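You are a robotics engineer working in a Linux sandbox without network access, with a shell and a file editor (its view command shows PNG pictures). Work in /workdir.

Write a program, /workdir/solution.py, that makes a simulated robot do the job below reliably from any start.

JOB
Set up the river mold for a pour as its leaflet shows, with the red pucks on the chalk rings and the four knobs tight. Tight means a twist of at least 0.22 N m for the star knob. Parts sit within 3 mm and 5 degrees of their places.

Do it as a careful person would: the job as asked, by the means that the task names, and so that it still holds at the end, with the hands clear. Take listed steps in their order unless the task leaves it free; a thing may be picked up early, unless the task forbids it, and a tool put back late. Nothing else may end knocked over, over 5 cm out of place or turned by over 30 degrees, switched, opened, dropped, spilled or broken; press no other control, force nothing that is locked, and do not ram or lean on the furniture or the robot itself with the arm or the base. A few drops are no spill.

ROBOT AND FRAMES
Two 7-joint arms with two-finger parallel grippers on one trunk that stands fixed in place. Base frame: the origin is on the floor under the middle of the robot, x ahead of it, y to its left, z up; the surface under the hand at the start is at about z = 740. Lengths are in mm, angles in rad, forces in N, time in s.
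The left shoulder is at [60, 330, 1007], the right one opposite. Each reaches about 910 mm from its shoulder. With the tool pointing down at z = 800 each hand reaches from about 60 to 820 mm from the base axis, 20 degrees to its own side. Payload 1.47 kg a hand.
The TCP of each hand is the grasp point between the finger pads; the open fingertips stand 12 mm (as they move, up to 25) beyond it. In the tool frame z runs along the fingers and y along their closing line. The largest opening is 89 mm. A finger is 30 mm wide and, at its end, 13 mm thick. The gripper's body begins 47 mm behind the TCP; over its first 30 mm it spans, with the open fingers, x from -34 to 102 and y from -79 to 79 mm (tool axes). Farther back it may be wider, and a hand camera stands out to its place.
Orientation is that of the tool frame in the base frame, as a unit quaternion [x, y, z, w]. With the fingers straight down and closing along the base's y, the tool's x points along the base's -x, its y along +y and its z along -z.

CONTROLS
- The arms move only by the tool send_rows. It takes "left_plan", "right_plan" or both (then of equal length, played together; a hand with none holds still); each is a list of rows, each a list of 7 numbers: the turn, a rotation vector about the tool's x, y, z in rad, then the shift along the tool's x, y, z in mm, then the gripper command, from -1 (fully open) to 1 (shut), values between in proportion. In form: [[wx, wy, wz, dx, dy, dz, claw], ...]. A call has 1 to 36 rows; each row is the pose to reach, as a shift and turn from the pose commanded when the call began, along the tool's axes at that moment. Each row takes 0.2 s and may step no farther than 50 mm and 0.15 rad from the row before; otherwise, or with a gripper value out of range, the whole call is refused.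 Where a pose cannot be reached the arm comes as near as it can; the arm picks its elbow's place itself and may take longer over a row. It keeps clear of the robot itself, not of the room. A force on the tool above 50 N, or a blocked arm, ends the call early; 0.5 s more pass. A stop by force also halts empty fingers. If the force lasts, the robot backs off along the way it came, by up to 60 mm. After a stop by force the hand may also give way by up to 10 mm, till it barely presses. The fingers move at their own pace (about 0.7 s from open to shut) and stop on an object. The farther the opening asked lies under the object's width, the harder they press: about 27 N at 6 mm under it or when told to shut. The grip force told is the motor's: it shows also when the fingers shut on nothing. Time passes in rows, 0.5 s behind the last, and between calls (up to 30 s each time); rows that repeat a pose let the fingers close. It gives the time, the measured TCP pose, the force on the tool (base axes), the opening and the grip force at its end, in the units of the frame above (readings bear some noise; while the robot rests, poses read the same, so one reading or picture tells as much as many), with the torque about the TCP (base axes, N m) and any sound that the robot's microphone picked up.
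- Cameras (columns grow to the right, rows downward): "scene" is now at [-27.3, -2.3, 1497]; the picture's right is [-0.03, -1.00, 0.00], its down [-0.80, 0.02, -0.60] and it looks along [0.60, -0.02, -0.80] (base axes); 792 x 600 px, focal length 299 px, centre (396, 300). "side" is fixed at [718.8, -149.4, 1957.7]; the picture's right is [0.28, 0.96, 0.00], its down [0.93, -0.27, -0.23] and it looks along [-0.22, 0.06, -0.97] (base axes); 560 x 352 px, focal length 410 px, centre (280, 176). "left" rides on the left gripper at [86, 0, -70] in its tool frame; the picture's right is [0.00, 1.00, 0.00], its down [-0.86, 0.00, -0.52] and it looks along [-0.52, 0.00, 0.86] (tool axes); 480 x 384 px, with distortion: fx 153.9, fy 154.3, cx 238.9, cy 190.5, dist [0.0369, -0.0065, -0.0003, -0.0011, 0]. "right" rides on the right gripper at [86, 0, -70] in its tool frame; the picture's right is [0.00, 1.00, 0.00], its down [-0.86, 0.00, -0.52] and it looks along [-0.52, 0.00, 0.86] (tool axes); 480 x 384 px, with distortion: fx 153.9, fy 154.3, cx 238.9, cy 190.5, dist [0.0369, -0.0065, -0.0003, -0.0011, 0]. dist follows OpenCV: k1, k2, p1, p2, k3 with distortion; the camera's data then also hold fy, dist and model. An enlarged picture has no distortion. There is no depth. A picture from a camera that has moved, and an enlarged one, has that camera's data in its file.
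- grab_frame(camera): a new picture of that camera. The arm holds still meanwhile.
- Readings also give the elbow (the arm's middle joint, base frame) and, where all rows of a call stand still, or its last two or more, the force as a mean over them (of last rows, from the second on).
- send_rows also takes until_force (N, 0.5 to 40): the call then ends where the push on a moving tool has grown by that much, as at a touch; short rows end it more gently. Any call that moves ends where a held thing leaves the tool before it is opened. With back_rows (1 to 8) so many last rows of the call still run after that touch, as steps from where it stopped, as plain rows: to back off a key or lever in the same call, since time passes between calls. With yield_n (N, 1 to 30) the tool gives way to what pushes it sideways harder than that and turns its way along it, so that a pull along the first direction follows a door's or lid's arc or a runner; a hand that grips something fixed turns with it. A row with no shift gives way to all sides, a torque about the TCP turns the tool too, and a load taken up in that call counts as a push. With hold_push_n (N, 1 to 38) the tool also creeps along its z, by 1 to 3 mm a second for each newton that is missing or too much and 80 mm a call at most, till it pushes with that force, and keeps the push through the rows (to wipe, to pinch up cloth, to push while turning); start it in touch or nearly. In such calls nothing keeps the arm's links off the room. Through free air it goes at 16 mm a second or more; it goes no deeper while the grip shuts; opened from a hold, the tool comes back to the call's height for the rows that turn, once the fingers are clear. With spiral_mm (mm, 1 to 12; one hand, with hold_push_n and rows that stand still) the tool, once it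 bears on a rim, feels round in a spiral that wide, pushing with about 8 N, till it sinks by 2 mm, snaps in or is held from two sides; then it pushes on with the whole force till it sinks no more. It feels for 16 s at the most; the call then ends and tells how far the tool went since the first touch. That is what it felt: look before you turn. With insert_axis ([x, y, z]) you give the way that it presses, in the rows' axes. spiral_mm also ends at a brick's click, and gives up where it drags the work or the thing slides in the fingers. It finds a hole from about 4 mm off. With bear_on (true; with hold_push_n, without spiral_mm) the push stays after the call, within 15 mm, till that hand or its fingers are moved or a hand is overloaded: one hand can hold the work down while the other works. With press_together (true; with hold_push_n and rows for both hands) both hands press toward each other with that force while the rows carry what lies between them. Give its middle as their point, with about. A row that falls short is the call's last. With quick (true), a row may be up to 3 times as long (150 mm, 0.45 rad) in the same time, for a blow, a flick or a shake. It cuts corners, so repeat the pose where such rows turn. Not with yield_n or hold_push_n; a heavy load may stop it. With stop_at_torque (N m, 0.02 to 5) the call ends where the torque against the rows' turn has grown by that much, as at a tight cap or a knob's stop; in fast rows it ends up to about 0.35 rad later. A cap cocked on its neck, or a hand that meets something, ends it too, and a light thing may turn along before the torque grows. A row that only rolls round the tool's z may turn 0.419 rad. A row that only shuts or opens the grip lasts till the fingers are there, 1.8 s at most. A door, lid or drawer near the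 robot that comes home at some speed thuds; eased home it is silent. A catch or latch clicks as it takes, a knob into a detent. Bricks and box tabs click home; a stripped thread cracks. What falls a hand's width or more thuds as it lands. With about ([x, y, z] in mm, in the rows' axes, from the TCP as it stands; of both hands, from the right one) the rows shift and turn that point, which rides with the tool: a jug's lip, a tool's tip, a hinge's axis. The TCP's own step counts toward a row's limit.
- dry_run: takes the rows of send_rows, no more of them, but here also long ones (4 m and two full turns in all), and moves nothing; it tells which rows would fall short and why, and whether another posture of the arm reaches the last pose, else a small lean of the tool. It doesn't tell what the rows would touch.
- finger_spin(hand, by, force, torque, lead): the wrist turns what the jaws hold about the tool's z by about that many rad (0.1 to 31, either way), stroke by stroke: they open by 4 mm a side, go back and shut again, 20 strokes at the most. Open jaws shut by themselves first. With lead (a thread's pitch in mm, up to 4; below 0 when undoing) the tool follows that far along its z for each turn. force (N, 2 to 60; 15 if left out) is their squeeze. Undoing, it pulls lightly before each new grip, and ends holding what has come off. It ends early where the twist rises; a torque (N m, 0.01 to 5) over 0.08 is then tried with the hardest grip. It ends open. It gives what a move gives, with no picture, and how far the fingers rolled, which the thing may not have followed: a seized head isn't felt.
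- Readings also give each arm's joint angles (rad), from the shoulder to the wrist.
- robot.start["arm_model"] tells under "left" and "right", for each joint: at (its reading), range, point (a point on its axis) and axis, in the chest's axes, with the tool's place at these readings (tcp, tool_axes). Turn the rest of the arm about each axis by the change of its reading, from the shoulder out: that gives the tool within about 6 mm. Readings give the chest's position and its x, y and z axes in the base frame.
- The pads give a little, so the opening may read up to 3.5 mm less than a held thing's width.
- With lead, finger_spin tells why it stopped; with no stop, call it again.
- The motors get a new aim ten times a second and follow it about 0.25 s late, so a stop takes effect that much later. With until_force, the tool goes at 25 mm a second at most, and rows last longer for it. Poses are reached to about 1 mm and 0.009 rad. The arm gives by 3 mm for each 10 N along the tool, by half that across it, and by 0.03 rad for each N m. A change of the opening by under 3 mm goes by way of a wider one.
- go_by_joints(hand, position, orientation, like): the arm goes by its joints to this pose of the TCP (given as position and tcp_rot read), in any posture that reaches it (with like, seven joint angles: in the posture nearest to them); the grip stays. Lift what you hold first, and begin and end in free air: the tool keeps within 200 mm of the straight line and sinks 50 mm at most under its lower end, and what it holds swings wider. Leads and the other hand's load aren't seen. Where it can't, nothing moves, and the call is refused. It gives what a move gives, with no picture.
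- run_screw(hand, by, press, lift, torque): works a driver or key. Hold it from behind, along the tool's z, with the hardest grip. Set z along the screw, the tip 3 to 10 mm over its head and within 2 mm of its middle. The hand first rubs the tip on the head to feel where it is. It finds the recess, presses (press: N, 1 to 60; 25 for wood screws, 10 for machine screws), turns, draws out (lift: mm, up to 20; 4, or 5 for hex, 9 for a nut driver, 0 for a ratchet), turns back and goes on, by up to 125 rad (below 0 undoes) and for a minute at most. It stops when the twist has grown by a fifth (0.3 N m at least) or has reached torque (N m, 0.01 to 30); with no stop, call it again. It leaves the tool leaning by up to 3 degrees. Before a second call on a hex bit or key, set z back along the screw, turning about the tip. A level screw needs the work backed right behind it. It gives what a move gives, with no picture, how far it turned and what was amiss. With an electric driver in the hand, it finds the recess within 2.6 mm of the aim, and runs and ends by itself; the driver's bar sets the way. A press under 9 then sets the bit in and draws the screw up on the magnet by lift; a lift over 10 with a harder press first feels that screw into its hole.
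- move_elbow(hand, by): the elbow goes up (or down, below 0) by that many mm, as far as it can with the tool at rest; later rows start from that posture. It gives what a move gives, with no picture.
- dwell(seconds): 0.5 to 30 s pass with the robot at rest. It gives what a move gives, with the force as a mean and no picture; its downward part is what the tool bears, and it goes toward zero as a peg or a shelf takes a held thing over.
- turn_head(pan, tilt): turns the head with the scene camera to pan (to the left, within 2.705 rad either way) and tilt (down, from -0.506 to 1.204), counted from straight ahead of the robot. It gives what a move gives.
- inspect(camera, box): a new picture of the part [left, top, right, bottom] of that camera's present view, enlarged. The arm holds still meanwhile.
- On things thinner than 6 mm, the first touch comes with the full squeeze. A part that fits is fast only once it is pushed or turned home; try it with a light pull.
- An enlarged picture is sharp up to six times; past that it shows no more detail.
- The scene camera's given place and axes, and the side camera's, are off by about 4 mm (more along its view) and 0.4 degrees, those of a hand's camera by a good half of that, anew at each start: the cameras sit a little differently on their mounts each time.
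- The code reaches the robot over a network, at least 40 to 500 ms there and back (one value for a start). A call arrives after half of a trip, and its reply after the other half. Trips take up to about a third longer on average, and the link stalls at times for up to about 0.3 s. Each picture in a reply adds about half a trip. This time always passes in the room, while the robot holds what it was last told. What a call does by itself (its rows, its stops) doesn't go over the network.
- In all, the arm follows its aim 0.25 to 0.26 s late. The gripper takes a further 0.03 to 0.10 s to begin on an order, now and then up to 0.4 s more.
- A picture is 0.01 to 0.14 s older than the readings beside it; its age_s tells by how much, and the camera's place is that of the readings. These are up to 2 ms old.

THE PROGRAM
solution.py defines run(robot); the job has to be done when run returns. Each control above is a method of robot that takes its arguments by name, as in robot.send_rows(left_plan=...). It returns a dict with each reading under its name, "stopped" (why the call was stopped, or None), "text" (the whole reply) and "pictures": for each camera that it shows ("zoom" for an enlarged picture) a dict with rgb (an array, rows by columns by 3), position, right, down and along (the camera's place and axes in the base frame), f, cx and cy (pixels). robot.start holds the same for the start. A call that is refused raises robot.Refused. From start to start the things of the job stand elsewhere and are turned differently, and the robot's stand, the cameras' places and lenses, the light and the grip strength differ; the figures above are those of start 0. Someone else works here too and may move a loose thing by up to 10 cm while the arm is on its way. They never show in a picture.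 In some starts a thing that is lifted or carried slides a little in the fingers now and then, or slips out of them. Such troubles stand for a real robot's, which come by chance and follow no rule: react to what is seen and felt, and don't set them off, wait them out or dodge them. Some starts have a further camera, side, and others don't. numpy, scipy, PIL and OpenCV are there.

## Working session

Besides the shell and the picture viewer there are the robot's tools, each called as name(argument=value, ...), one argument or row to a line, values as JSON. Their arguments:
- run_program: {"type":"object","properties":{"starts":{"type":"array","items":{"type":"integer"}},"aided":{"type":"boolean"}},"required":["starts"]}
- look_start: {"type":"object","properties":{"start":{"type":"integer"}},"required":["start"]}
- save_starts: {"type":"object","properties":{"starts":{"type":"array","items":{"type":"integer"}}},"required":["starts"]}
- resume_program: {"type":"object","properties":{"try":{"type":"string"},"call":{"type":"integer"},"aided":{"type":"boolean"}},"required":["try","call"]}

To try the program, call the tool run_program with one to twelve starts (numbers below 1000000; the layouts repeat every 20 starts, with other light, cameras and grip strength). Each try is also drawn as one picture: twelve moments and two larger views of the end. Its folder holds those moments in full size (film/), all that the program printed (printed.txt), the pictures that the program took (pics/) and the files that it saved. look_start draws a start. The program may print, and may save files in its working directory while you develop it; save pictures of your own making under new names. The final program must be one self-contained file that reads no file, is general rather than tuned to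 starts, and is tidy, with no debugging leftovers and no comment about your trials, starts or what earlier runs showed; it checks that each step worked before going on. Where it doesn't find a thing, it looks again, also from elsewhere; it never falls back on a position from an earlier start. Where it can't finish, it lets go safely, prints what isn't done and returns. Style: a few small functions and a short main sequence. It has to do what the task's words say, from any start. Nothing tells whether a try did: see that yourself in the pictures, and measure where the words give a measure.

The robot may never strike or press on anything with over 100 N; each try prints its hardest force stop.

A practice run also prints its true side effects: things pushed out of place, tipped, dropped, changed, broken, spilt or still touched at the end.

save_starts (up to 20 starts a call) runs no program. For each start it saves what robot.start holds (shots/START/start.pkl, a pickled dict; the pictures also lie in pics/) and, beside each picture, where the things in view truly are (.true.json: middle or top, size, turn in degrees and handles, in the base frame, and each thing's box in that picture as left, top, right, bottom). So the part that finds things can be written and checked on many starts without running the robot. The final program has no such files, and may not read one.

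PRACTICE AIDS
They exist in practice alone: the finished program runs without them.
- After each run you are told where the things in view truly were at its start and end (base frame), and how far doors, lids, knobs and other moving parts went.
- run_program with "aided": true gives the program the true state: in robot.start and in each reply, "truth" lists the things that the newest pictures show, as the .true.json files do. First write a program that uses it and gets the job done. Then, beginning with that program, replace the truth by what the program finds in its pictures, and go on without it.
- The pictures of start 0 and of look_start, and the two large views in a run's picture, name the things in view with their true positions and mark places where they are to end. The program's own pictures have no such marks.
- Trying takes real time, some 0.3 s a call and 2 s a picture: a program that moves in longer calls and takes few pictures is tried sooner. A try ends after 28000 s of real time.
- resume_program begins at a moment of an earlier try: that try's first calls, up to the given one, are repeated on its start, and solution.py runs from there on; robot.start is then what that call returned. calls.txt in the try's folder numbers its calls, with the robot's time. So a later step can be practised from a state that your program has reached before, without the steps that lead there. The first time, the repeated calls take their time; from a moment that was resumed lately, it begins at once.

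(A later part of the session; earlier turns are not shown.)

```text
ch 0.61 0.61 moved [ 0.  -0.  -0.   0.2 -0.  -7.6] 190 off [ -1.6   0.7  11.    1.2   0.3 -10.7]
[1167s #609]    > right stopped in row 1 (right hand): touch [0.0, -0.1, 0.9] [-0.01, 0.02, 0.01]
[1167s #609] watch 0.61 0.61 moved [ 0.2 -0.   0.2  0.1 -0.1 -5. ] 192 off [-1.9  0.9  5.9 -0.4 -0.3 -6.4]
[1174s #613] watch 0.65 0.65 moved [-0.4  0.2 -0.2  0.  -0.   6.5] 194 off [-0.4 -0.1 -0.1  0.5  1.3  7.1]
[1175s #617]    > right stopped in row 1 (right hand): touch [0.0, 0.9, -0.3] [0.04, 0.0, 0.02]
[1175s #617] watch 0.65 0.65 moved [ 0.  -0.1  0.  -0.  -0.1 -1.4] 196 off [-0.4  0.  -0.1  1.7  2.1 -2.4]
[1239s #621]    > right fingers rolled: 18.326 | strokes: 7 [-0.2, -0.1, -0.1] [-0.03, 0.01, 0.01]
[1239s #621] spin [504.1  45.9 856. ] None
[1300s #622]    > right fingers rolled: 15.708 | strokes: 6 [0.0, -0.2, 0.0] [-0.04, -0.03, -0.02]
[1300s #622] spin [505.2  44.4 855.6] None
[1334s #623]    > right fingers rolled: 4.084 | strokes: 4 | stopped: the twist at the wrist rose to the torque asked for [0.8, -0.2, 0.4] [-0.01, -0.02, 0.0]
[1334s #623] spin [503.9  44.7 855.7] the twist at the wrist rose to the torque asked for
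[1338s #626] check 0.26 0.55 moved [   0.3    0.2   -0.2   -0.    -0.  -438.6] 198 off [   0.3    0.2   -7.2   -0.    -0.  -438.6] at [505.37  45.87 838.79]
[1338s #626] SAVED level 628
[1338s #626] MOVE level left [514.64 322.19] -> [322.26 -29.69 771.  ] 9.2
[1347s #633] sight level 0.77 [-0.2 -2.   0.   0.   0.  -0. ] 199
[1352s #635] sight level 0.92 [1.  1.5 0.  0.  0.  0. ] 200
[1354s #638] at grasp [ 1.  -0.8 -0.9 -0.7  1.2 -0.7]
[1355s #639] width 25.9
[1360s #642] watch 0.86 0.86 moved [-1.7 -0.1 -0.5 -0.  -0.  -0. ] 202 off [ -2.1   0.1 107.7   2.7  -0.8   0.8]
[1365s #646]    > left stopped in row 4 (left hand): touch [0.1, 0.4, 1.3] [0.02, 0.0, -0.02]
[1365s #646] watch 0.91 0.92 moved [-0.2  0.  -0.6 -0.  -0.   0. ] 204 off [ 0.6 -0.5 24.6  0.9 -0.8  1.8]
[1366s #650]    > left stopped in row 1 (left hand): touch [-1.2, 0.6, 0.8] [-0.05, 0.0, 0.03]
[1366s #650] watch 0.91 0.92 moved [-0.2  0.  -0.4 -0.  -0.   0. ] 206 off [ 0.7 -0.6 24.4  1.2 -1.2  2.1]
[1373s #654] watch 0.97 0.96 moved [-0.1 -0.  -0.3 -0.  -0.   0. ] 208 off [-0.1 -0.9 -2.1 -0.6  3.7 -5.4]
[1375s #658] watch 0.95 0.95 moved [-0.1  0.  -0.2 -0.  -0.   0. ] 210 off [ 0.   0.6 -1.9 -1.5 -5.7  2.2]
[1379s #664] check 0.90 0.93 moved [ 0.1  0.1  0.  -0.  -0.  -0. ] 212 off [ 0.1  0.7 -1.9 -1.5 -5.7  2.2] at [322.4  -28.96 769.13]
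[1379s #664] SAVED end 666

start 9: the program ran to its end; ended at 1359 s after 594 calls; force stops 0; side effects: none; picture: runs/014_start9/film.png
truly, at the start (base frame, mm): long mold wall middle [429.0, 113.0, 762.0], turned -91.0 degrees; short mold wall middle [528.0, 60.0, 762.0], turned -81.0 degrees; walnut slab middle [610.0, -350.0, 751.0], turned -7.0 degrees; clamp bar middle [626.0, -523.0, 748.0], turned -94.0 degrees; long mold wall middle [606.0, 134.0, 762.0], turned -2.0 degrees; short mold wall middle [667.0, 232.0, 762.0], turned 143.0 degrees; walnut slab middle [616.0, -452.0, 751.0], turned 179.0 degrees; clamp bar middle [692.0, -589.0, 748.0], turned -85.0 degrees; hold-down puck middle [654.0, 80.0, 751.0], turned -161.0 degrees; hold-down puck middle [491.0, 261.0, 751.0], turned -59.0 degrees; hold-down puck middle [620.0, 327.0, 751.0], turned -65.0 degrees; hold-down puck middle [486.0, 333.0, 751.0], turned 68.0 degrees; bubble level middle [796.0, 134.0, 747.0], turned 165.0 degrees; star knob middle [551.0, 243.0, 750.0], turned -107.0 degrees; star knob middle [778.0, -143.0, 750.0], turned -105.0 degrees; star knob middle [716.0, -136.0, 750.0], turned 112.0 degrees
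truly, at the end (base frame, mm): long mold wall middle [631.0, -130.0, 775.0], turned 90.0 degrees; short mold wall middle [565.0, -266.0, 775.0], turned -90.0 degrees; walnut slab middle [601.0, -129.0, 770.0], turned 90.0 degrees; clamp bar middle [565.0, -205.0, 811.0], turned -90.0 degrees; long mold wall middle [499.0, -130.0, 775.0], turned -90.0 degrees; short mold wall middle [565.0, 6.0, 775.0], turned 90.0 degrees; walnut slab middle [528.0, -129.0, 770.0], turned -90.0 degrees; clamp bar middle [566.0, -55.0, 811.0], turned -90.0 degrees; hold-down puck middle [610.0, -205.0, 792.0], turned 179.0 degrees; hold-down puck middle [610.0, -54.0, 792.0], turned -89.0 degrees; hold-down puck middle [520.0, -204.0, 792.0], turned -115.0 degrees; hold-down puck middle [520.0, -54.0, 792.0], turned 28.0 degrees; bubble level middle [796.0, 134.0, 747.0], turned 165.0 degrees; star knob middle [475.0, -55.0, 829.0], turned -155.0 degrees; star knob middle [757.0, -151.0, 757.0], turned -22.0 degrees; star knob middle [655.0, -205.0, 829.0], turned 63.0 degrees
   -0.8    0.    -0.1 -453.8] 176 off [ -0.4  -0.1  -7.8   0.1  -0.  802.8] at [ 655.76 -204.1   838.18]
[1131s #544] SAVED knob 546
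[1131s #544] MOVE knob right [ 753.29 -239.16] -> [656.06 -54.45 846.  ] 3.2
[1137s #549] sight knob 0.72 [  0.5  -0.2   0.    0.    0.  -12.3] 177
[1142s #551] sight knob 0.71 [ 1.2  0.7  0.   0.   0.  23.3] 178
[1146s #554] at grasp [ 1.2 -1.3  0.1  0.8  1.8  1.7]
[1148s #555] width 34.8
[1153s #558] watch 0.71 0.70 moved [ -1.7   0.5  -0.2   0.   -0.4 -14.3] 180 off [ -1.1   0.5  37.3   3.3  -0.4 -15.7]
[1157s #562] watch 0.70 0.66 moved [ 0.1 -0.1  0.1  0.1 -0.4 -1.3] 182 off [ 0.2 -0.  11.1 -6.1  0.8  1.5]
[1161s #566]    > right stopped in row 1 (right hand): touch [0.9, -0.8, 0.3] [-0.03, 0.03, -0.02]
[1161s #566] watch 0.68 0.68 moved [ 0.1 -0.   0.   0.  -0.3 -1.3] 184 off [-0.4  0.1 -0.1  2.6 -4.4 -0.1]
[1225s #570]    > right fingers rolled: 18.326 | strokes: 7 [0.2, -0.1, 0.6] [-0.01, -0.01, -0.04]
[1225s #570] spin [653.6 -53.9 855.4] None
[1287s #571]    > right fingers rolled: 15.708 | strokes: 6 [-0.4, 0.0, -0.1] [0.0, -0.03, 0.0]
[1287s #571] spin [654.9 -54.6 852.9] None
[1322s #572]    > right fingers rolled: 4.084 | strokes: 4 | stopped: the twist at the wrist rose to the torque asked for [-0.3, 0.0, -0.3] [0.0, 0.0, -0.01]
[1322s #572] spin [655.2 -54.4 852.4] the twist at the wrist rose to the torque asked for
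[1326s #575] check 0.22 0.60 moved [  -0.2    0.1   -0.9    0.1   -0.2 -448.9] 186 off [  -0.2    0.1   -7.9    0.1   -0.2 -448.9] at [655.83 -54.33 838.15]
[1326s #575] SAVED knob 577
[1326s #575] MOVE knob right [ 778.01 -142.78] -> [ 635.97 -419.45  760.  ] 4.6
[1333s #580] sight knob 0.81 [ -0.2   0.1   0.    0.    0.  -19.4] 187
[1338s #582] sight knob 0.77 [ 2.4 -0.4  0.   0.   0.  -7.9] 188
[1342s #585] at grasp [-0.3  0.7  1.4 -1.1  0.3 -5. ]
[1344s #586] width 34.7
[1348s #588]    > right stopped in row 4 (right hand): the held thing left the tool; the commanded pose is now the measured one [-0.4, 0.0, -0.8] [0.02, -0.01, 0.0]
[1348s #588] TROUBLE the hand is held back
[1349s #589] hand at [ 776.4 -144.9  893.2]
[1355s #591] search knob 0.07(360,143,18) 0.07(360,-105,18) 0.07(360,118,18) 0.00(739,-60,42)
[1355s #591]    TRUTH star knob [475.0, -55.0, 829.0] -155.0 tilt 0
[1355s #591]    TRUTH star knob [757.0, -151.0, 757.0] -22.0 tilt 90
[1355s #591]    TRUTH star knob [655.0, -205.0, 829.0] 63.0 tilt 0
[1355s #591] SAVED knob 594
[1355s #591] GIVE UP LOST knob
[1355s #591] SAVED end 594

start 10: the program ran to its end; ended at 1526 s after 625 calls; force stops 0; side effects: none; picture: runs/014_start10/film.png
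truly, at the start (base frame, mm): long mold wall middle [664.0, 175.0, 762.0], turned -8.0 degrees; short mold wall middle [497.0, 337.0, 762.0], turned 171.0 degrees; walnut slab middle [489.0, -256.0, 751.0], turned 178.0 degrees; clamp bar middle [576.0, -398.0, 748.0], turned -93.0 degrees; long mold wall middle [586.0, 246.0, 762.0], turned 2.0 degrees; short mold wall middle [698.0, 356.0, 762.0], turned -154.0 degrees; walnut slab middle [511.0, -330.0, 751.0], turned -1.0 degrees; clamp bar middle [667.0, -477.0, 748.0], turned 74.0 degrees; hold-down puck middle [429.0, 396.0, 751.0], turned -37.0 degrees; hold-down puck middle [555.0, 405.0, 751.0], turned -36.0 degrees; hold-down puck middle [462.0, 464.0, 751.0], turned 116.0 degrees; hold-down puck middle [713.0, 482.0, 751.0], turned -87.0 degrees; bubble level middle [551.0, 299.0, 747.0], turned 103.0 degrees; star knob middle [618.0, 328.0, 750.0], turned -116.0 degrees; star knob middle [685.0, -141.0, 750.0], turned 106.0 degrees; star knob middle [678.0, -217.0, 750.0], turned -5.0 degrees
truly, at the end (base frame, mm): long mold wall middle [449.0, -30.0, 775.0], turned -90.0 degrees; short mold wall middle [515.0, -166.0, 775.0], turned 90.0 degrees; walnut slab middle [478.0, -31.0, 770.0], turned -90.0 degrees; clamp bar middle [515.0, 46.0, 811.0], turned -90.0 degrees; long mold wall middle [581.0, -30.0, 775.0], turned 90.0 degrees; short mold wall middle [514.0, 107.0, 775.0], turned 90.0 degrees; walnut slab middle [552.0, -29.0, 770.0], turned 90.0 degrees; clamp bar middle [516.0, -105.0, 811.0], turned 90.0 degrees; hold-down puck middle [560.0, 44.0, 792.0], turned -77.0 degrees; hold-down puck middle [561.0, -103.0, 792.0], turned -85.0 degrees; hold-down puck middle [469.0, 45.0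, 792.0], turned 65.0 degrees; hold-down puck middle [470.0, -106.0, 792.0], turned -148.0 degrees; bubble level middle [422.0, -30.0, 761.0], turned 63.0 degrees; star knob middle [605.0, 45.0, 829.0], turned -153.0 degrees; star knob middle [605.0, -105.0, 829.0], turned 62.0 degrees; star knob middle [425.0, -105.0, 829.0], turned -1.0 degrees
orque asked for
[1282s #559] check 0.28 0.60 moved [   0.2    0.    -0.2   -0.     0.  -463.4] 180 off [   0.2    0.    -7.2   -0.     0.  -463.4] at [ 605.51 -103.77  838.77]
[1282s #559] SAVED knob 561
[1282s #559] MOVE knob right [ 697.14 -291.65] -> [425.14  46.05 846.  ] 2.7
[1287s #564] sight knob 0.69 [ 0.8  0.1  0.   0.   0.  -3.1] 181
[1292s #566] sight knob 0.71 [-0.1 -0.1  0.   0.   0.   4.5] 182
[1296s #569] at grasp [-0.6  0.6 -2.4  1.7 -1.1  0.2]
[1298s #570] width 34.7
[1303s #573] watch 0.68 0.67 moved [  0.9  -0.2  -2.4   0.1  -0.  -21. ] 184 off [  1.    0.8  34.5  -2.3   2.1 -19.4]
[1306s #577] watch 0.68 0.68 moved [-0.3  0.1 -0.3  0.1  0.   4.1] 186 off [ 0.3 -0.6 11.8  5.4 -6.   0.8]
[1310s #581]    > right stopped in row 1 (right hand): touch [-0.1, -0.8, 0.1] [-0.01, -0.01, -0.02]
[1310s #581] watch 0.69 0.54 moved [-0.1  0.  -0.3 -0.   0.  -3.9] 188 off [-0.5 -0.1 -0.  -1.8  2.9 -3.8]
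[1373s #585]    > right fingers rolled: 17.802 | strokes: 7 [0.1, 0.7, 0.1] [0.02, 0.01, 0.02]
[1373s #585] spin [425.   44.6 857.3] None
[1434s #586]    > right fingers rolled: 15.533 | strokes: 6 [0.3, 0.8, -0.7] [0.01, 0.01, 0.02]
[1434s #586] spin [423.8  45.4 855.3] None
[1469s #587]    > right fingers rolled: 4.538 | strokes: 4 | stopped: the twist at the wrist rose to the torque asked for [0.6, -0.1, 0.1] [0.04, 0.01, 0.03]
[1469s #587] spin [424.8  44.6 855.4] the twist at the wrist rose to the torque asked for
[1473s #590] check 0.28 0.61 moved [  -0.2   -0.1   -0.5    0.1    0.  -379.7] 190 off [  -0.2   -0.1   -7.5    0.1    0.  -379.7] at [424.97  45.94 838.52]
[1473s #590] SAVED level 592
[1473s #590] MOVE level left [551.02 299.92] -> [422.2  -28.95 771.  ] 9.2
[1486s #597] sight level 0.67 [ 0.1  0.   0.   0.   0.  -0. ] 191
[1491s #599] sight level 0.72 [-0.5  0.6  0.   0.   0.   0. ] 192
[1494s #602] at grasp [ 1.8  1.3 -1.2  1.  -2.7  0.5]
[1496s #603] width 25.4
[1501s #606] watch 0.92 0.92 moved [-0.9  0.4  0.3 -0.  -0.1 -0. ] 194 off [  0.4   2.2 107.1  -1.9  -1.5   3.1]
[1508s #610] watch 0.89 0.88 moved [ 0.2 -0.   0.1 -0.  -0.2  0. ] 196 off [-0.5 -0.9  9.   0.9 -0.8 -5.3]
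[1512s #614]    > left stopped in row 1 (left hand): touch [-0.8, 1.0, 3.0] [0.01, 0.0, 0.03]
[1512s #614] watch 0.98 1.00 moved [-0.3  0.  -0.4 -0.  -0.  -0. ] 198 off [ 1.1  0.1  0.   3.4 -0.5  4.7]
[1518s #620] check 0.98 0.96 moved [-0.4 -0.8  0.1 -0.  -0.  -0. ] 200 off [ 0.7 -0.7  0.1  3.4 -0.5  4.7] at [422.93 -29.65 771.09]
[1518s #620] SAVED end 622

start 11: the program ran to its end; ended at 1401 s after 684 calls; force stops 0; side effects: none; picture: runs/014_start11/film.png
truly, at the start (base frame, mm): long mold wall middle [518.0, 251.0, 762.0], turned -3.0 degrees; short mold wall middle [394.0, 385.0, 762.0], turned -81.0 degrees; walnut slab middle [452.0, -222.0, 751.0], turned 0.0 degrees; clamp bar middle [531.0, -504.0, 748.0], turned 70.0 degrees; long mold wall middle [515.0, 310.0, 762.0], turned 0.0 degrees; short mold wall middle [450.0, 544.0, 762.0], turned -103.0 degrees; walnut slab middle [484.0, -315.0, 751.0], turned 175.0 degrees; clamp bar middle [450.0, -394.0, 748.0], turned 82.0 degrees; hold-down puck middle [613.0, 440.0, 751.0], turned -159.0 degrees; hold-down puck middle [454.0, 455.0, 751.0], turned -133.0 degrees; hold-down puck middle [332.0, 165.0, 751.0], turned 42.0 degrees; hold-down puck middle [350.0, 516.0, 751.0], turned 53.0 degrees; bubble level middle [396.0, 440.0, 747.0], turned -136.0 degrees; star knob middle [513.0, 401.0, 750.0], turned 134.0 degrees; star knob middle [732.0, -208.0, 750.0], turned -72.0 degrees; star knob middle [624.0, -139.0, 750.0], turned 120.0 degrees
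truly, at the end (base frame, mm): long mold wall middle [531.0, 20.0, 775.0], turned 90.0 degrees; short mold wall middle [465.0, 156.0, 775.0], turned -90.0 degrees; walnut slab middle [502.0, 21.0, 770.0], turned 90.0 degrees; clamp bar middle [465.0, -54.0, 811.0], turned 90.0 degrees; long mold wall middle [399.0, 20.0, 775.0], turned -90.0 degrees; short mold wall middle [465.0, -116.0, 775.0], turned -90.0 degrees; walnut slab middle [428.0, 21.0, 770.0], turned -90.0 degrees; clamp bar middle [465.0, 95.0, 811.0], turned 90.0 degrees; hold-down puck middle [511.0, 97.0, 792.0], turned 161.0 degrees; hold-down puck middle [421.0, 97.0, 792.0], turned 176.0 degrees; hold-down puck middle [512.0, -54.0, 792.0], turned 42.0 degrees; hold-down puck middle [421.0, -54.0, 792.0], turned -27.0 degrees; bubble level middle [372.0, 20.0, 761.0], turned 169.0 degrees; star knob middle [375.0, 95.0, 829.0], turned 66.0 degrees; star knob middle [555.0, -55.0, 829.0], turned -78.0 degrees; star knob middle [555.0, 95.0, 829.0], turned 131.0 degrees
 off [ 0.2 -0.7  1.7 -0.4 -1.5  6.8]
[1178s #617] check 0.70 0.71 moved [-1.1 -1.2 -2.4  0.   0.1 -6. ] 193 off [-0.9 -1.9 -0.7 -0.4 -1.4  0.8] at [ 392.86 -206.8   759.29]
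[1178s #617] SAVED knob 619
[1178s #617] MOVE knob right [ 392.86 -206.8 ] -> [553.82 -54.97 846.  ] 2.6
[1183s #623] sight knob 0.71 [ 1.7  0.9 -0.   0.4  1.4  0.6] 194
[1187s #625] sight knob 0.64 [-1.7 -0.5  0.   0.   0.  50.1] 195
[1190s #628] at grasp [ 0.9  0.6  0.6 -1.9 -2.   5. ]
[1191s #629] width 34.8
[1196s #632] watch 0.64 0.62 moved [  1.3   0.6   1.   -0.   -0.2 -30.1] 197 off [ -0.1   0.1  37.9   2.8  -2.3 -27.4]
[1198s #636] watch 0.63 0.63 moved [ 0.1 -0.2  0.1  0.  -0.2  3.4] 199 off [-0.5  0.4 11.7 -1.1  2.3  3.3]
[1200s #640]    > right stopped in row 1 (right hand): touch [0.4, 0.1, 0.0] [0.07, 0.06, -0.04]
[1200s #640] watch 0.59 0.58 moved [ -0.1  -0.4   0.1   0.   -0.1 -22.5] 201 off [ -0.5   0.2  -0.   -0.2   1.4 -28.1]
[1263s #644]    > right fingers rolled: 18.5 | strokes: 7 [-0.4, -0.1, 1.0] [0.0, 0.03, 0.01]
[1263s #644] spin [554.7 -54.9 854.3] None
[1324s #645]    > right fingers rolled: 15.708 | strokes: 6 [0.6, -0.6, 1.0] [-0.02, 0.0, -0.02]
[1324s #645] spin [553.9 -54.7 852.3] None
[1358s #646]    > right fingers rolled: 3.63 | strokes: 4 | stopped: the twist at the wrist rose to the torque asked for [-0.3, 0.2, -1.0] [0.02, -0.03, 0.01]
[1358s #646] spin [554.7 -55.1 851.1] the twist at the wrist rose to the torque asked for
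[1361s #649] check 0.24 0.57 moved [  -0.1    0.3   -0.6    0.    -0.2 -391.5] 203 off [  -0.1    0.3   -7.6    0.    -0.2 -391.5] at [553.71 -54.71 838.4 ]
[1361s #649] SAVED level 651
[1361s #649] MOVE level left [394.9  439.92] -> [370.85  20.12 771.  ] 9.2
[1371s #656] sight level 0.67 [-0.2 -0.5  0.   0.   0.  -0. ] 204
[1376s #658] sight level 0.77 [0.7 0.1 0.  0.  0.  0. ] 205
[1378s #661] at grasp [-0.5 -0.4 -0.7  2.5  6.1 -3.2]
[1380s #662] width 26.2
[1384s #665] watch 0.90 0.90 moved [ 1.3 -0.1  0.7 -0.  -0.1  0. ] 207 off [ -0.1  -0.4 107.4   1.8  -5.2  -0.9]
[1389s #669] watch 0.88 0.86 moved [ 0.1  0.  -0.   0.  -0.1 -0. ] 209 off [ 1.6  2.3  9.2 -3.8  5.   0.2]
[1391s #673]    > left stopped in row 1 (left hand): touch [-0.2, 1.4, 0.8] [0.0, -0.01, 0.0]
[1391s #673] watch 0.92 0.92 moved [-0.1  0.  -0.2 -0.  -0.  -0. ] 211 off [-0.3 -0.6 -0.8  5.2  1.8  0.9]
[1395s #679] check 0.88 0.90 moved [ 0.2  0.5  0.5 -0.   0.  -0. ] 213 off [-0.1 -0.1 -0.4  5.2  1.8  0.9] at [370.74  20.06 770.64]
[1395s #679] SAVED end 681

start 12: the program ran to its end; ended at 1635 s after 729 calls; force stops 0; side effects: none; picture: runs/014_start12/film.png
truly, at the start (base frame, mm): long mold wall middle [424.0, 73.0, 762.0], turned -89.0 degrees; short mold wall middle [624.0, 273.0, 762.0], turned -158.0 degrees; walnut slab middle [568.0, -294.0, 751.0], turned 5.0 degrees; clamp bar middle [641.0, -496.0, 748.0], turned -77.0 degrees; long mold wall middle [605.0, 187.0, 762.0], turned 0.0 degrees; short mold wall middle [547.0, 124.0, 762.0], turned 118.0 degrees; walnut slab middle [676.0, -409.0, 751.0], turned 178.0 degrees; clamp bar middle [583.0, -575.0, 748.0], turned 82.0 degrees; hold-down puck middle [758.0, 79.0, 751.0], turned 67.0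 degrees; hold-down puck middle [688.0, 129.0, 751.0], turned -29.0 degrees; hold-down puck middle [497.0, 289.0, 751.0], turned 145.0 degrees; hold-down puck middle [755.0, 367.0, 751.0], turned -25.0 degrees; bubble level middle [508.0, 357.0, 747.0], turned 25.0 degrees; star knob middle [789.0, 298.0, 750.0], turned -140.0 degrees; star knob middle [699.0, 36.0, 750.0], turned -61.0 degrees; star knob middle [425.0, -186.0, 750.0], turned -166.0 degrees
truly, at the end (base frame, mm): long mold wall middle [499.0, -80.0, 775.0], turned -90.0 degrees; short mold wall middle [565.0, 57.0, 775.0], turned 90.0 degrees; walnut slab middle [602.0, -81.0, 770.0], turned 90.0 degrees; clamp bar middle [564.0, -4.0, 811.0], turned -90.0 degrees; long mold wall middle [631.0, -79.0, 775.0], turned 90.0 degrees; short mold wall middle [565.0, -216.0, 775.0], turned 90.0 degrees; walnut slab middle [529.0, -79.0, 770.0], turned -90.0 degrees; clamp bar middle [565.0, -154.0, 811.0], turned 90.0 degrees; hold-down puck middle [611.0, -156.0, 792.0], turned 36.0 degrees; hold-down puck middle [520.0, -154.0, 792.0], turned -59.0 degrees; hold-down puck middle [610.0, -6.0, 792.0], turned 116.0 degrees; hold-down puck middle [520.0, -5.0, 792.0], turned -64.0 degrees; bubble level middle [472.0, -80.0, 761.0], turned -25.0 degrees; star knob middle [655.0, -5.0, 829.0], turned -154.0 degrees; star knob middle [475.0, -155.0, 829.0], turned -82.0 degrees; star knob middle [475.0, -5.0, 829.0], turned -9.0 degrees
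: touch [0.4, 0.9, 1.0] [0.04, 0.01, -0.03]
[1394s #658] watch 0.60 0.61 moved [ 0.4 -0.1  0.7 -0.1  0.1 -3.8] 221 off [ 1.3 -0.6  0.5  2.7  1.5 -3.3]
[1399s #664] check 0.67 0.67 moved [-1.1  0.9 -0.8  0.  -0.2  9.6] 223 off [ 0.2  0.3 -0.3  2.7  1.3  6.3] at [635.08 211.27 759.67]
[1399s #664] SAVED knob 666
[1399s #664] MOVE knob left [635.08 211.27] -> [655.01  -4.   846.  ] 3.1
[1405s #670] sight knob 0.7 [ 0.9 -0.2  0.  -2.7 -1.3 -0.6] 224
[1410s #672] sight knob 0.7 [-1.  -0.1  0.   0.   0.  -3.5] 225
[1414s #675] at grasp [ 0.9  0.4 -0.1 -2.  -2.  -1.2]
[1415s #676] width 35.0
[1421s #679] watch 0.65 0.65 moved [-1.  -0.3 -0.7  0.1 -0.4  8.3] 227 off [-1.4  0.9 37.4 -0.2 -0.3 11.3]
[1425s #683] watch 0.63 0.64 moved [ -0.   -0.3   0.    0.2  -0.3 -17.2] 229 off [ -0.   -0.6  10.3  -1.7  -1.  -23.3]
[1428s #687]    > left stopped in row 1 (left hand): touch [0.4, 0.7, -0.1] [-0.05, -0.02, 0.0]
[1428s #687] watch 0.67 0.67 moved [-0.3  0.3 -0.3  0.  -0.3 10. ] 231 off [-0.5 -0.3 -0.  -1.6  0.2 13.1]
[1493s #691]    > left fingers rolled: 19.199 | strokes: 7 [-0.2, -0.1, 1.1] [0.03, 0.03, 0.0]
[1493s #691] spin [655.9  -4.9 856.3] None
[1553s #692]    > left fingers rolled: 15.708 | strokes: 6 [-0.2, 0.4, 1.0] [0.01, -0.03, 0.01]
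[1553s #692] spin [655.2  -2.5 854.4] None
[1586s #693]    > left fingers rolled: 3.211 | strokes: 4 | stopped: the twist at the wrist rose to the torque asked for [-0.7, 0.7, 0.1] [-0.03, -0.02, -0.02]
[1586s #693] spin [654.8  -4.7 855.6] the twist at the wrist rose to the torque asked for
[1590s #696] check 0.25 0.58 moved [  -0.1   -0.3   -0.3    0.    -0.1 -452. ] 233 off [  -0.1   -0.3   -7.3    0.    -0.1 -452. ] at [654.89  -4.31 838.67]
[1590s #696] SAVED level 698
[1590s #696] MOVE level left [508.76 357.62] -> [472.06 -79.13 771.  ] 9.2
[1596s #701] sight level 0.71 [-0.1 -1.7  0.   0.   0.  -0. ] 234
[1601s #703] sight level 0.78 [0.1 1.5 0.  0.  0.  0. ] 235
[1605s #706] at grasp [-0.1  1.   0.2  1.1  4.5  4.2]
[1606s #707] width 25.5
[1612s #710] watch 0.93 0.93 moved [-1.3 -0.4  0.3 -0.  -0.  -0. ] 237 off [ -1.6   0.6 107.4  -2.5   1.4   3.9]
[1618s #714] watch 0.87 0.85 moved [ 0.3  0.   0.3 -0.  -0.2 -0. ] 239 off [-0.2  0.1  8.9  2.3 -5.3 -4.6]
[1621s #718] watch 0.95 0.95 moved [-0.2 -0.  -0.4  0.  -0.1  0. ] 241 off [ 0.5  0.8 -0.   0.2  3.7  2.5]
[1627s #724] check 0.88 0.93 moved [-0.5 -0.8 -1.2  0.  -0.  -0. ] 243 off [-0.1 -0.  -1.2  0.2  3.7  2.5] at [472.   -79.16 769.77]
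[1627s #724] SAVED end 726

start 13: the program ran to its end; ended at 1602 s after 741 calls; force stops 0; side effects: none; picture: runs/014_start13/film.png
truly, at the start (base frame, mm): long mold wall middle [533.0, 95.0, 762.0], turned 4.0 degrees; short mold wall middle [425.0, 193.0, 762.0], turned -86.0 degrees; walnut slab middle [539.0, -347.0, 751.0], turned -5.0 degrees; clamp bar middle [528.0, -510.0, 748.0], turned -91.0 degrees; long mold wall middle [495.0, 154.0, 762.0], turned -2.0 degrees; short mold wall middle [669.0, 36.0, 762.0], turned 85.0 degrees; walnut slab middle [530.0, -439.0, 751.0], turned -180.0 degrees; clamp bar middle [593.0, -620.0, 748.0], turned 118.0 degrees; hold-down puck middle [366.0, 371.0, 751.0], turned -25.0 degrees; hold-down puck middle [652.0, 258.0, 751.0], turned -86.0 degrees; hold-down puck middle [360.0, 254.0, 751.0], turned -160.0 degrees; hold-down puck middle [425.0, 302.0, 751.0], turned 42.0 degrees; bubble level middle [528.0, 322.0, 747.0], turned 138.0 degrees; star knob middle [334.0, 23.0, 750.0], turned -143.0 degrees; star knob middle [633.0, -51.0, 750.0], turned 122.0 degrees; star knob middle [336.0, -72.0, 750.0], turned 155.0 degrees
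truly, at the end (base frame, mm): long mold wall middle [531.0, -130.0, 775.0], turned 90.0 degrees; short mold wall middle [465.0, 6.0, 775.0], turned -90.0 degrees; walnut slab middle [501.0, -129.0, 770.0], turned 90.0 degrees; clamp bar middle [466.0, -206.0, 811.0], turned -90.0 degrees; long mold wall middle [399.0, -130.0, 775.0], turned -90.0 degrees; short mold wall middle [465.0, -266.0, 775.0], turned 90.0 degrees; walnut slab middle [429.0, -129.0, 770.0], turned -90.0 degrees; clamp bar middle [465.0, -55.0, 811.0], turned -90.0 degrees; hold-down puck middle [510.0, -204.0, 792.0], turned -85.0 degrees; hold-down puck middle [421.0, -53.0, 792.0], turned -126.0 degrees; hold-down puck middle [510.0, -54.0, 792.0], turned 171.0 degrees; hold-down puck middle [421.0, -205.0, 792.0], turned -9.0 degrees; bubble level middle [372.0, -130.0, 761.0], turned 87.0 degrees; star knob middle [555.0, -55.0, 829.0], turned -152.0 degrees; star knob middle [555.0, -205.0, 829.0], turned 63.0 degrees; star knob middle [375.0, -205.0, 829.0], turned 137.0 degrees
.9 -0.4  0.   0.   0.   1.5] 234
[1373s #674] sight knob 0.74 [-1.1  0.3  0.   0.   0.  -4.2] 235
[1376s #677] at grasp [ 0.7 -0.1 -0.1  0.   2.  -2.5]
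[1378s #678] width 35.2
[1383s #681] watch 0.63 0.62 moved [ 1.2 -0.1  0.8 -0.  -0.   7.5] 237 off [ 0.5  1.  37.3 -1.5  0.6  4. ]
[1386s #685] watch 0.61 0.62 moved [ -0.5  -0.2  -0.4  -0.1  -0.  -19.2] 239 off [  0.3   0.3  11.7  -2.3   2.3 -13.9]
[1389s #689]    > left stopped in row 1 (left hand): touch [0.4, 0.1, 0.0] [0.11, 0.0, 0.01]
[1389s #689] watch 0.68 0.63 moved [ 0.1 -0.2  0.4  0.  -0.1  9. ] 241 off [-0.7  0.   0.   8.9 -2.   4.5]
[1456s #693]    > left fingers rolled: 19.897 | strokes: 7 [-0.5, 0.7, 0.0] [0.01, -0.01, -0.01]
[1456s #693] spin [ 374.7 -205.6  854.7] None
[1516s #694]    > left fingers rolled: 15.708 | strokes: 6 [-0.5, 0.5, 0.7] [-0.01, -0.03, -0.01]
[1516s #694] spin [ 374.9 -204.5  852.5] None
[1541s #695]    > left fingers rolled: 2.461 | strokes: 3 | stopped: the twist at the wrist rose to the torque asked for [0.3, 0.2, 0.0] [0.0, 0.03, -0.01]
[1541s #695] spin [ 375.6 -204.9  850.9] the twist at the wrist rose to the torque asked for
[1545s #698] check 0.25 0.24 moved [ -0.3   0.1  -0.1   0.    0.  -46.6] 243 off [ -0.3   0.1  -7.1   0.    0.  -46.6] at [ 374.05 -204.43  838.94]
[1545s #698] SAVED level 700
[1545s #698] MOVE level left [528.07 322.81] -> [ 371.27 -129.56  771.  ] 9.2
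[1552s #704] sight level 0.68 [-1.   0.4  0.   0.   0.  -0. ] 244
[1558s #706] sight level 0.67 [-0.4 -0.3  0.   0.   0.  -0. ] 245
[1561s #709] at grasp [-0.1  0.4  1.6 -2.8 -1.9  4.2]
[1562s #710] width 26.0
[1569s #714] watch 0.91 0.94 moved [ 0.7 -0.   1.4  0.  -0.1  0. ] 247 off [  0.8   0.5 108.3   0.3  -0.5   1.6]
[1575s #718] watch 0.89 0.88 moved [ 0.2  0.   0.4  0.  -0.1  0. ] 249 off [ 0.3  0.6  9.6  1.1 -0.4  0.9]
[1578s #722]    > left stopped in row 1 (left hand): touch [-0.8, 0.3, 0.1] [0.01, -0.02, -0.01]
[1578s #722] watch 0.87 0.85 moved [-0.  -0.   0.   0.  -0.1  0. ] 251 off [ 0.7 -0.2  3.4  2.5 -0.9  0.9]
[1586s #726] watch 0.96 0.95 moved [-0.1  0.  -0.2 -0.  -0.   0. ] 253 off [-0.6 -0.2  0.6  0.1 -0.8  1. ]
[1589s #730]    > left stopped in row 1 (left hand): touch [-1.1, -0.2, 1.9] [0.0, 0.02, -0.01]
[1589s #730] watch 0.96 0.95 moved [-0.1  0.  -0.2 -0.  -0.   0. ] 255 off [-0.7 -0.   0.4  0.8 -0.1 -0.6]
[1594s #736] check 0.96 0.96 moved [ 0.7 -0.  -0.3 -0.  -0.   0. ] 257 off [ 0.  -0.   0.1  0.8 -0.1 -0.6] at [ 371.31 -129.57  771.09]
[1594s #736] SAVED end 738

start 14: the program ran to its end; ended at 1167 s after 587 calls; force stops 0; side effects: none; picture: runs/014_start14/film.png
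truly, at the start (base frame, mm): long mold wall middle [590.0, 79.0, 762.0], turned 7.0 degrees; short mold wall middle [393.0, 278.0, 762.0], turned 170.0 degrees; walnut slab middle [597.0, -327.0, 751.0], turned -3.0 degrees; clamp bar middle [495.0, -520.0, 748.0], turned -90.0 degrees; long mold wall middle [555.0, 137.0, 762.0], turned 0.0 degrees; short mold wall middle [735.0, 194.0, 762.0], turned -75.0 degrees; walnut slab middle [598.0, -432.0, 751.0], turned 2.0 degrees; clamp bar middle [593.0, -650.0, 748.0], turned -25.0 degrees; hold-down puck middle [381.0, 10.0, 751.0], turned 102.0 degrees; hold-down puck middle [651.0, 253.0, 751.0], turned 168.0 degrees; hold-down puck middle [512.0, 183.0, 751.0], turned 24.0 degrees; hold-down puck middle [449.0, 177.0, 751.0], turned -116.0 degrees; bubble level middle [577.0, 297.0, 747.0], turned -113.0 degrees; star knob middle [377.0, -54.0, 750.0], turned -131.0 degrees; star knob middle [656.0, -256.0, 750.0], turned -161.0 degrees; star knob middle [664.0, -53.0, 750.0], turned -11.0 degrees
truly, at the end (base frame, mm): long mold wall middle [581.0, -130.0, 775.0], turned 90.0 degrees; short mold wall middle [515.0, 7.0, 775.0], turned 90.0 degrees; walnut slab middle [551.0, -129.0, 770.0], turned 90.0 degrees; clamp bar middle [515.0, -206.0, 811.0], turned -90.0 degrees; long mold wall middle [449.0, -130.0, 775.0], turned -90.0 degrees; short mold wall middle [515.0, -266.0, 775.0], turned -90.0 degrees; walnut slab middle [478.0, -130.0, 770.0], turned -90.0 degrees; clamp bar middle [515.0, -54.0, 811.0], turned 90.0 degrees; hold-down puck middle [559.0, -206.0, 792.0], turned 102.0 degrees; hold-down puck middle [560.0, -54.0, 792.0], turned 137.0 degrees; hold-down puck middle [472.0, -55.0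, 792.0], turned -7.0 degrees; hold-down puck middle [471.0, -205.0, 792.0], turned -146.0 degrees; bubble level middle [577.0, 297.0, 747.0], turned -113.0 degrees; star knob middle [425.0, -205.0, 829.0], turned 63.0 degrees; star knob middle [425.0, -55.0, 829.0], turned -157.0 degrees; star knob middle [664.0, -53.0, 750.0], turned -11.0 degrees
.4   2.1 110. ]
[807s #540] watch 0.44 0.56 moved [-0.  -0.3 -5.   0.2 -0.2 -0.2] 174 off [ 0.1 -1.   6.2  2.1 -1.6 -6.4]
[808s #544]    > right stopped in row 1 (right hand): touch [0.8, 0.1, 0.7] [-0.01, 0.02, 0.01]
[808s #544] watch 0.63 0.60 moved [-0.1 -0.  -0.1  0.1 -0.1  4.3] 176 off [-0.3 -0.3 -0.1  3.  -1.7  7.8]
[871s #548]    > right fingers rolled: 18.5 | strokes: 7 [-0.5, -0.4, -0.2] [0.0, 0.0, 0.01]
[871s #548] spin [ 605.9 -205.6  860.4] None
[931s #549]    > right fingers rolled: 15.708 | strokes: 6 [0.3, 0.4, 0.1] [0.01, -0.03, 0.01]
[931s #549] spin [ 604.9 -204.3  858.2] None
[973s #550]    > right fingers rolled: 4.014 | strokes: 5 | stopped: the twist at the wrist rose to the torque asked for [-0.5, 0.3, -0.4] [0.02, 0.0, 0.02]
[973s #550] spin [ 605.3 -204.2  858.3] the twist at the wrist rose to the torque asked for
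[977s #553] check 0.27 0.48 moved [  -0.1   -0.4   -0.6   -0.     0.1 -401.9] 178 off [  0.4  -0.2  -7.6  -0.1   0.1 854.7] at [ 604.24 -205.21  838.43]
[977s #553] SAVED knob 555
[977s #553] MOVE knob right [375.95 -53.25] -> [ 424.33 -204.6   846.  ] 9.4
[984s #558] sight knob 0.66 [-0.4  0.6  0.   0.   0.  -4.5] 179
[988s #560] sight knob 0.67 [ 0.8  0.5  0.   0.   0.  -2.7] 180
[991s #563] at grasp [-1.4 -0.4  1.6  8.1  1.6 -0.7]
[992s #564] width 34.9
[998s #567] watch 0.54 0.62 moved [ -1.6  -1.1   0.1  -0.1   0.1 126.2] 182 off [ -2.   -0.6  37.4   2.8  -0.7 131.1]
[1000s #571] watch 0.66 0.65 moved [ 0.1  0.1  0.1 -0.   0.   9.5] 184 off [-0.8 -0.9 10.5 -6.6 -4.9  4.7]
[1003s #575]    > right stopped in row 1 (right hand): touch [-0.6, -0.2, 0.5] [-0.04, 0.03, 0.03]
[1003s #575] watch 0.67 0.66 moved [-0.4 -0.2 -0.1 -0.  -0.   7.5] 186 off [-0.5 -0.3 -0.   2.2  3.8 11.9]
[1066s #579]    > right fingers rolled: 18.5 | strokes: 7 [0.4, 0.5, 0.1] [-0.01, -0.03, 0.02]
[1066s #579] spin [ 425.6 -204.6  853.9] None
[1127s #580]    > right fingers rolled: 15.882 | strokes: 6 [-0.3, -0.3, -0.5] [0.01, -0.01, -0.02]
[1127s #580] spin [ 425.4 -204.8  851.2] None
[1162s #581]    > right fingers rolled: 4.276 | strokes: 4 | stopped: the twist at the wrist rose to the torque asked for [-0.6, -0.2, 0.5] [-0.04, -0.02, 0.02]
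[1162s #581] spin [ 425.3 -204.9  851.1] the twist at the wrist rose to the torque asked for
[1165s #584] check 0.27 0.25 moved [0.8 1.1 1.6 0.  0.  0.4] 188 off [ 0.8  1.1 -5.4  0.   0.   0.4] at [ 425.16 -203.5   840.62]
[1165s #584] SAVED knob 586
[1165s #584] GIVE UP LOST knob
[1165s #584] SAVED end 586

start 16: the program ran to its end; ended at 1358 s after 636 calls; force stops 0; side effects: none; picture: runs/014_start16/film.png
truly, at the start (base frame, mm): long mold wall middle [514.0, 194.0, 762.0], turned -6.0 degrees; short mold wall middle [385.0, 432.0, 762.0], turned 47.0 degrees; walnut slab middle [587.0, -271.0, 751.0], turned 173.0 degrees; clamp bar middle [589.0, -542.0, 748.0], turned 96.0 degrees; long mold wall middle [528.0, 244.0, 762.0], turned 3.0 degrees; short mold wall middle [626.0, 414.0, 762.0], turned -33.0 degrees; walnut slab middle [523.0, -394.0, 751.0], turned 178.0 degrees; clamp bar middle [461.0, -477.0, 748.0], turned -84.0 degrees; hold-down puck middle [589.0, 309.0, 751.0], turned -112.0 degrees; hold-down puck middle [523.0, 374.0, 751.0], turned -2.0 degrees; hold-down puck middle [328.0, 325.0, 751.0], turned -14.0 degrees; hold-down puck middle [476.0, 330.0, 751.0], turned 178.0 degrees; bubble level middle [671.0, 103.0, 747.0], turned 96.0 degrees; star knob middle [612.0, 99.0, 750.0], turned 88.0 degrees; star knob middle [649.0, 28.0, 750.0], turned -9.0 degrees; star knob middle [645.0, -47.0, 750.0], turned -68.0 degrees
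truly, at the end (base frame, mm): long mold wall middle [399.0, -30.0, 775.0], turned -90.0 degrees; short mold wall middle [465.0, 107.0, 775.0], turned 90.0 degrees; walnut slab middle [500.0, -30.0, 770.0], turned 90.0 degrees; clamp bar middle [465.0, 45.0, 811.0], turned 90.0 degrees; long mold wall middle [531.0, -30.0, 775.0], turned 90.0 degrees; short mold wall middle [465.0, -166.0, 775.0], turned -90.0 degrees; walnut slab middle [429.0, -30.0, 770.0], turned -90.0 degrees; clamp bar middle [465.0, -104.0, 811.0], turned -90.0 degrees; hold-down puck middle [508.0, 44.0, 792.0], turned -142.0 degrees; hold-down puck middle [508.0, -105.0, 792.0], turned -51.0 degrees; hold-down puck middle [420.0, -105.0, 792.0], turned -64.0 degrees; hold-down puck middle [419.0, 46.0, 792.0], turned 138.0 degrees; bubble level middle [372.0, -29.0, 761.0], turned 105.0 degrees; star knob middle [555.0, -105.0, 829.0], turned 64.0 degrees; star knob middle [375.0, -105.0, 829.0], turned -79.0 degrees; star knob middle [555.0, 45.0, 829.0], turned -84.0 degrees
94] -> [ 554.45 -105.53  846.  ] 2.8
[1133s #566] sight knob 0.62 [1.1 1.5 0.  0.  0.  9.9] 184
[1138s #568] sight knob 0.51 [  0.   -1.5   0.    0.    0.  -28.5] 185
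[1140s #571] at grasp [-1.4 -0.3 -0.9 -8.1  1.3 -4.1]
[1142s #572] width 33.9
[1147s #575] watch 0.58 0.60 moved [ 0.5 -0.1 -1.1 -0.1 -0.2  5.5] 187 off [ 0.7  1.1 36.6  1.   3.   4.3]
[1150s #579] watch 0.66 0.65 moved [  0.3   0.4   0.3  -0.1  -0.1 -11.3] 189 off [-0.1 -1.7 11.1  2.4 -7.5 -7.8]
[1152s #583]    > left stopped in row 1 (left hand): touch [0.5, -0.2, -0.5] [0.0, -0.02, -0.02]
[1152s #583] watch 0.66 0.66 moved [-0.2 -0.2 -0.1 -0.1 -0.1  5.9] 191 off [ 0.1 -1.4  6.   1.6 -1.4 -2.3]
[1159s #587] watch 0.66 0.66 moved [  0.4   0.1   0.1  -0.   -0.1 -55.8] 193 off [ -0.5  -0.3  -0.1  -0.4  -2.6 -52.7]
[1161s #591] watch 0.61 0.62 moved [ -0.1  -0.3  -0.1   0.   -0.2 -15.8] 195 off [ -0.3  -0.1  -0.3  -3.7   4.6 -18.3]
[1226s #595]    > left fingers rolled: 19.722 | strokes: 7 [0.2, 0.1, -0.7] [0.01, 0.0, -0.01]
[1226s #595] spin [ 554.  -103.5  856.2] None
[1286s #596]    > left fingers rolled: 15.708 | strokes: 6 [0.3, -0.8, 0.3] [-0.01, 0.01, 0.01]
[1286s #596] spin [ 554.3 -104.6  853.3] None
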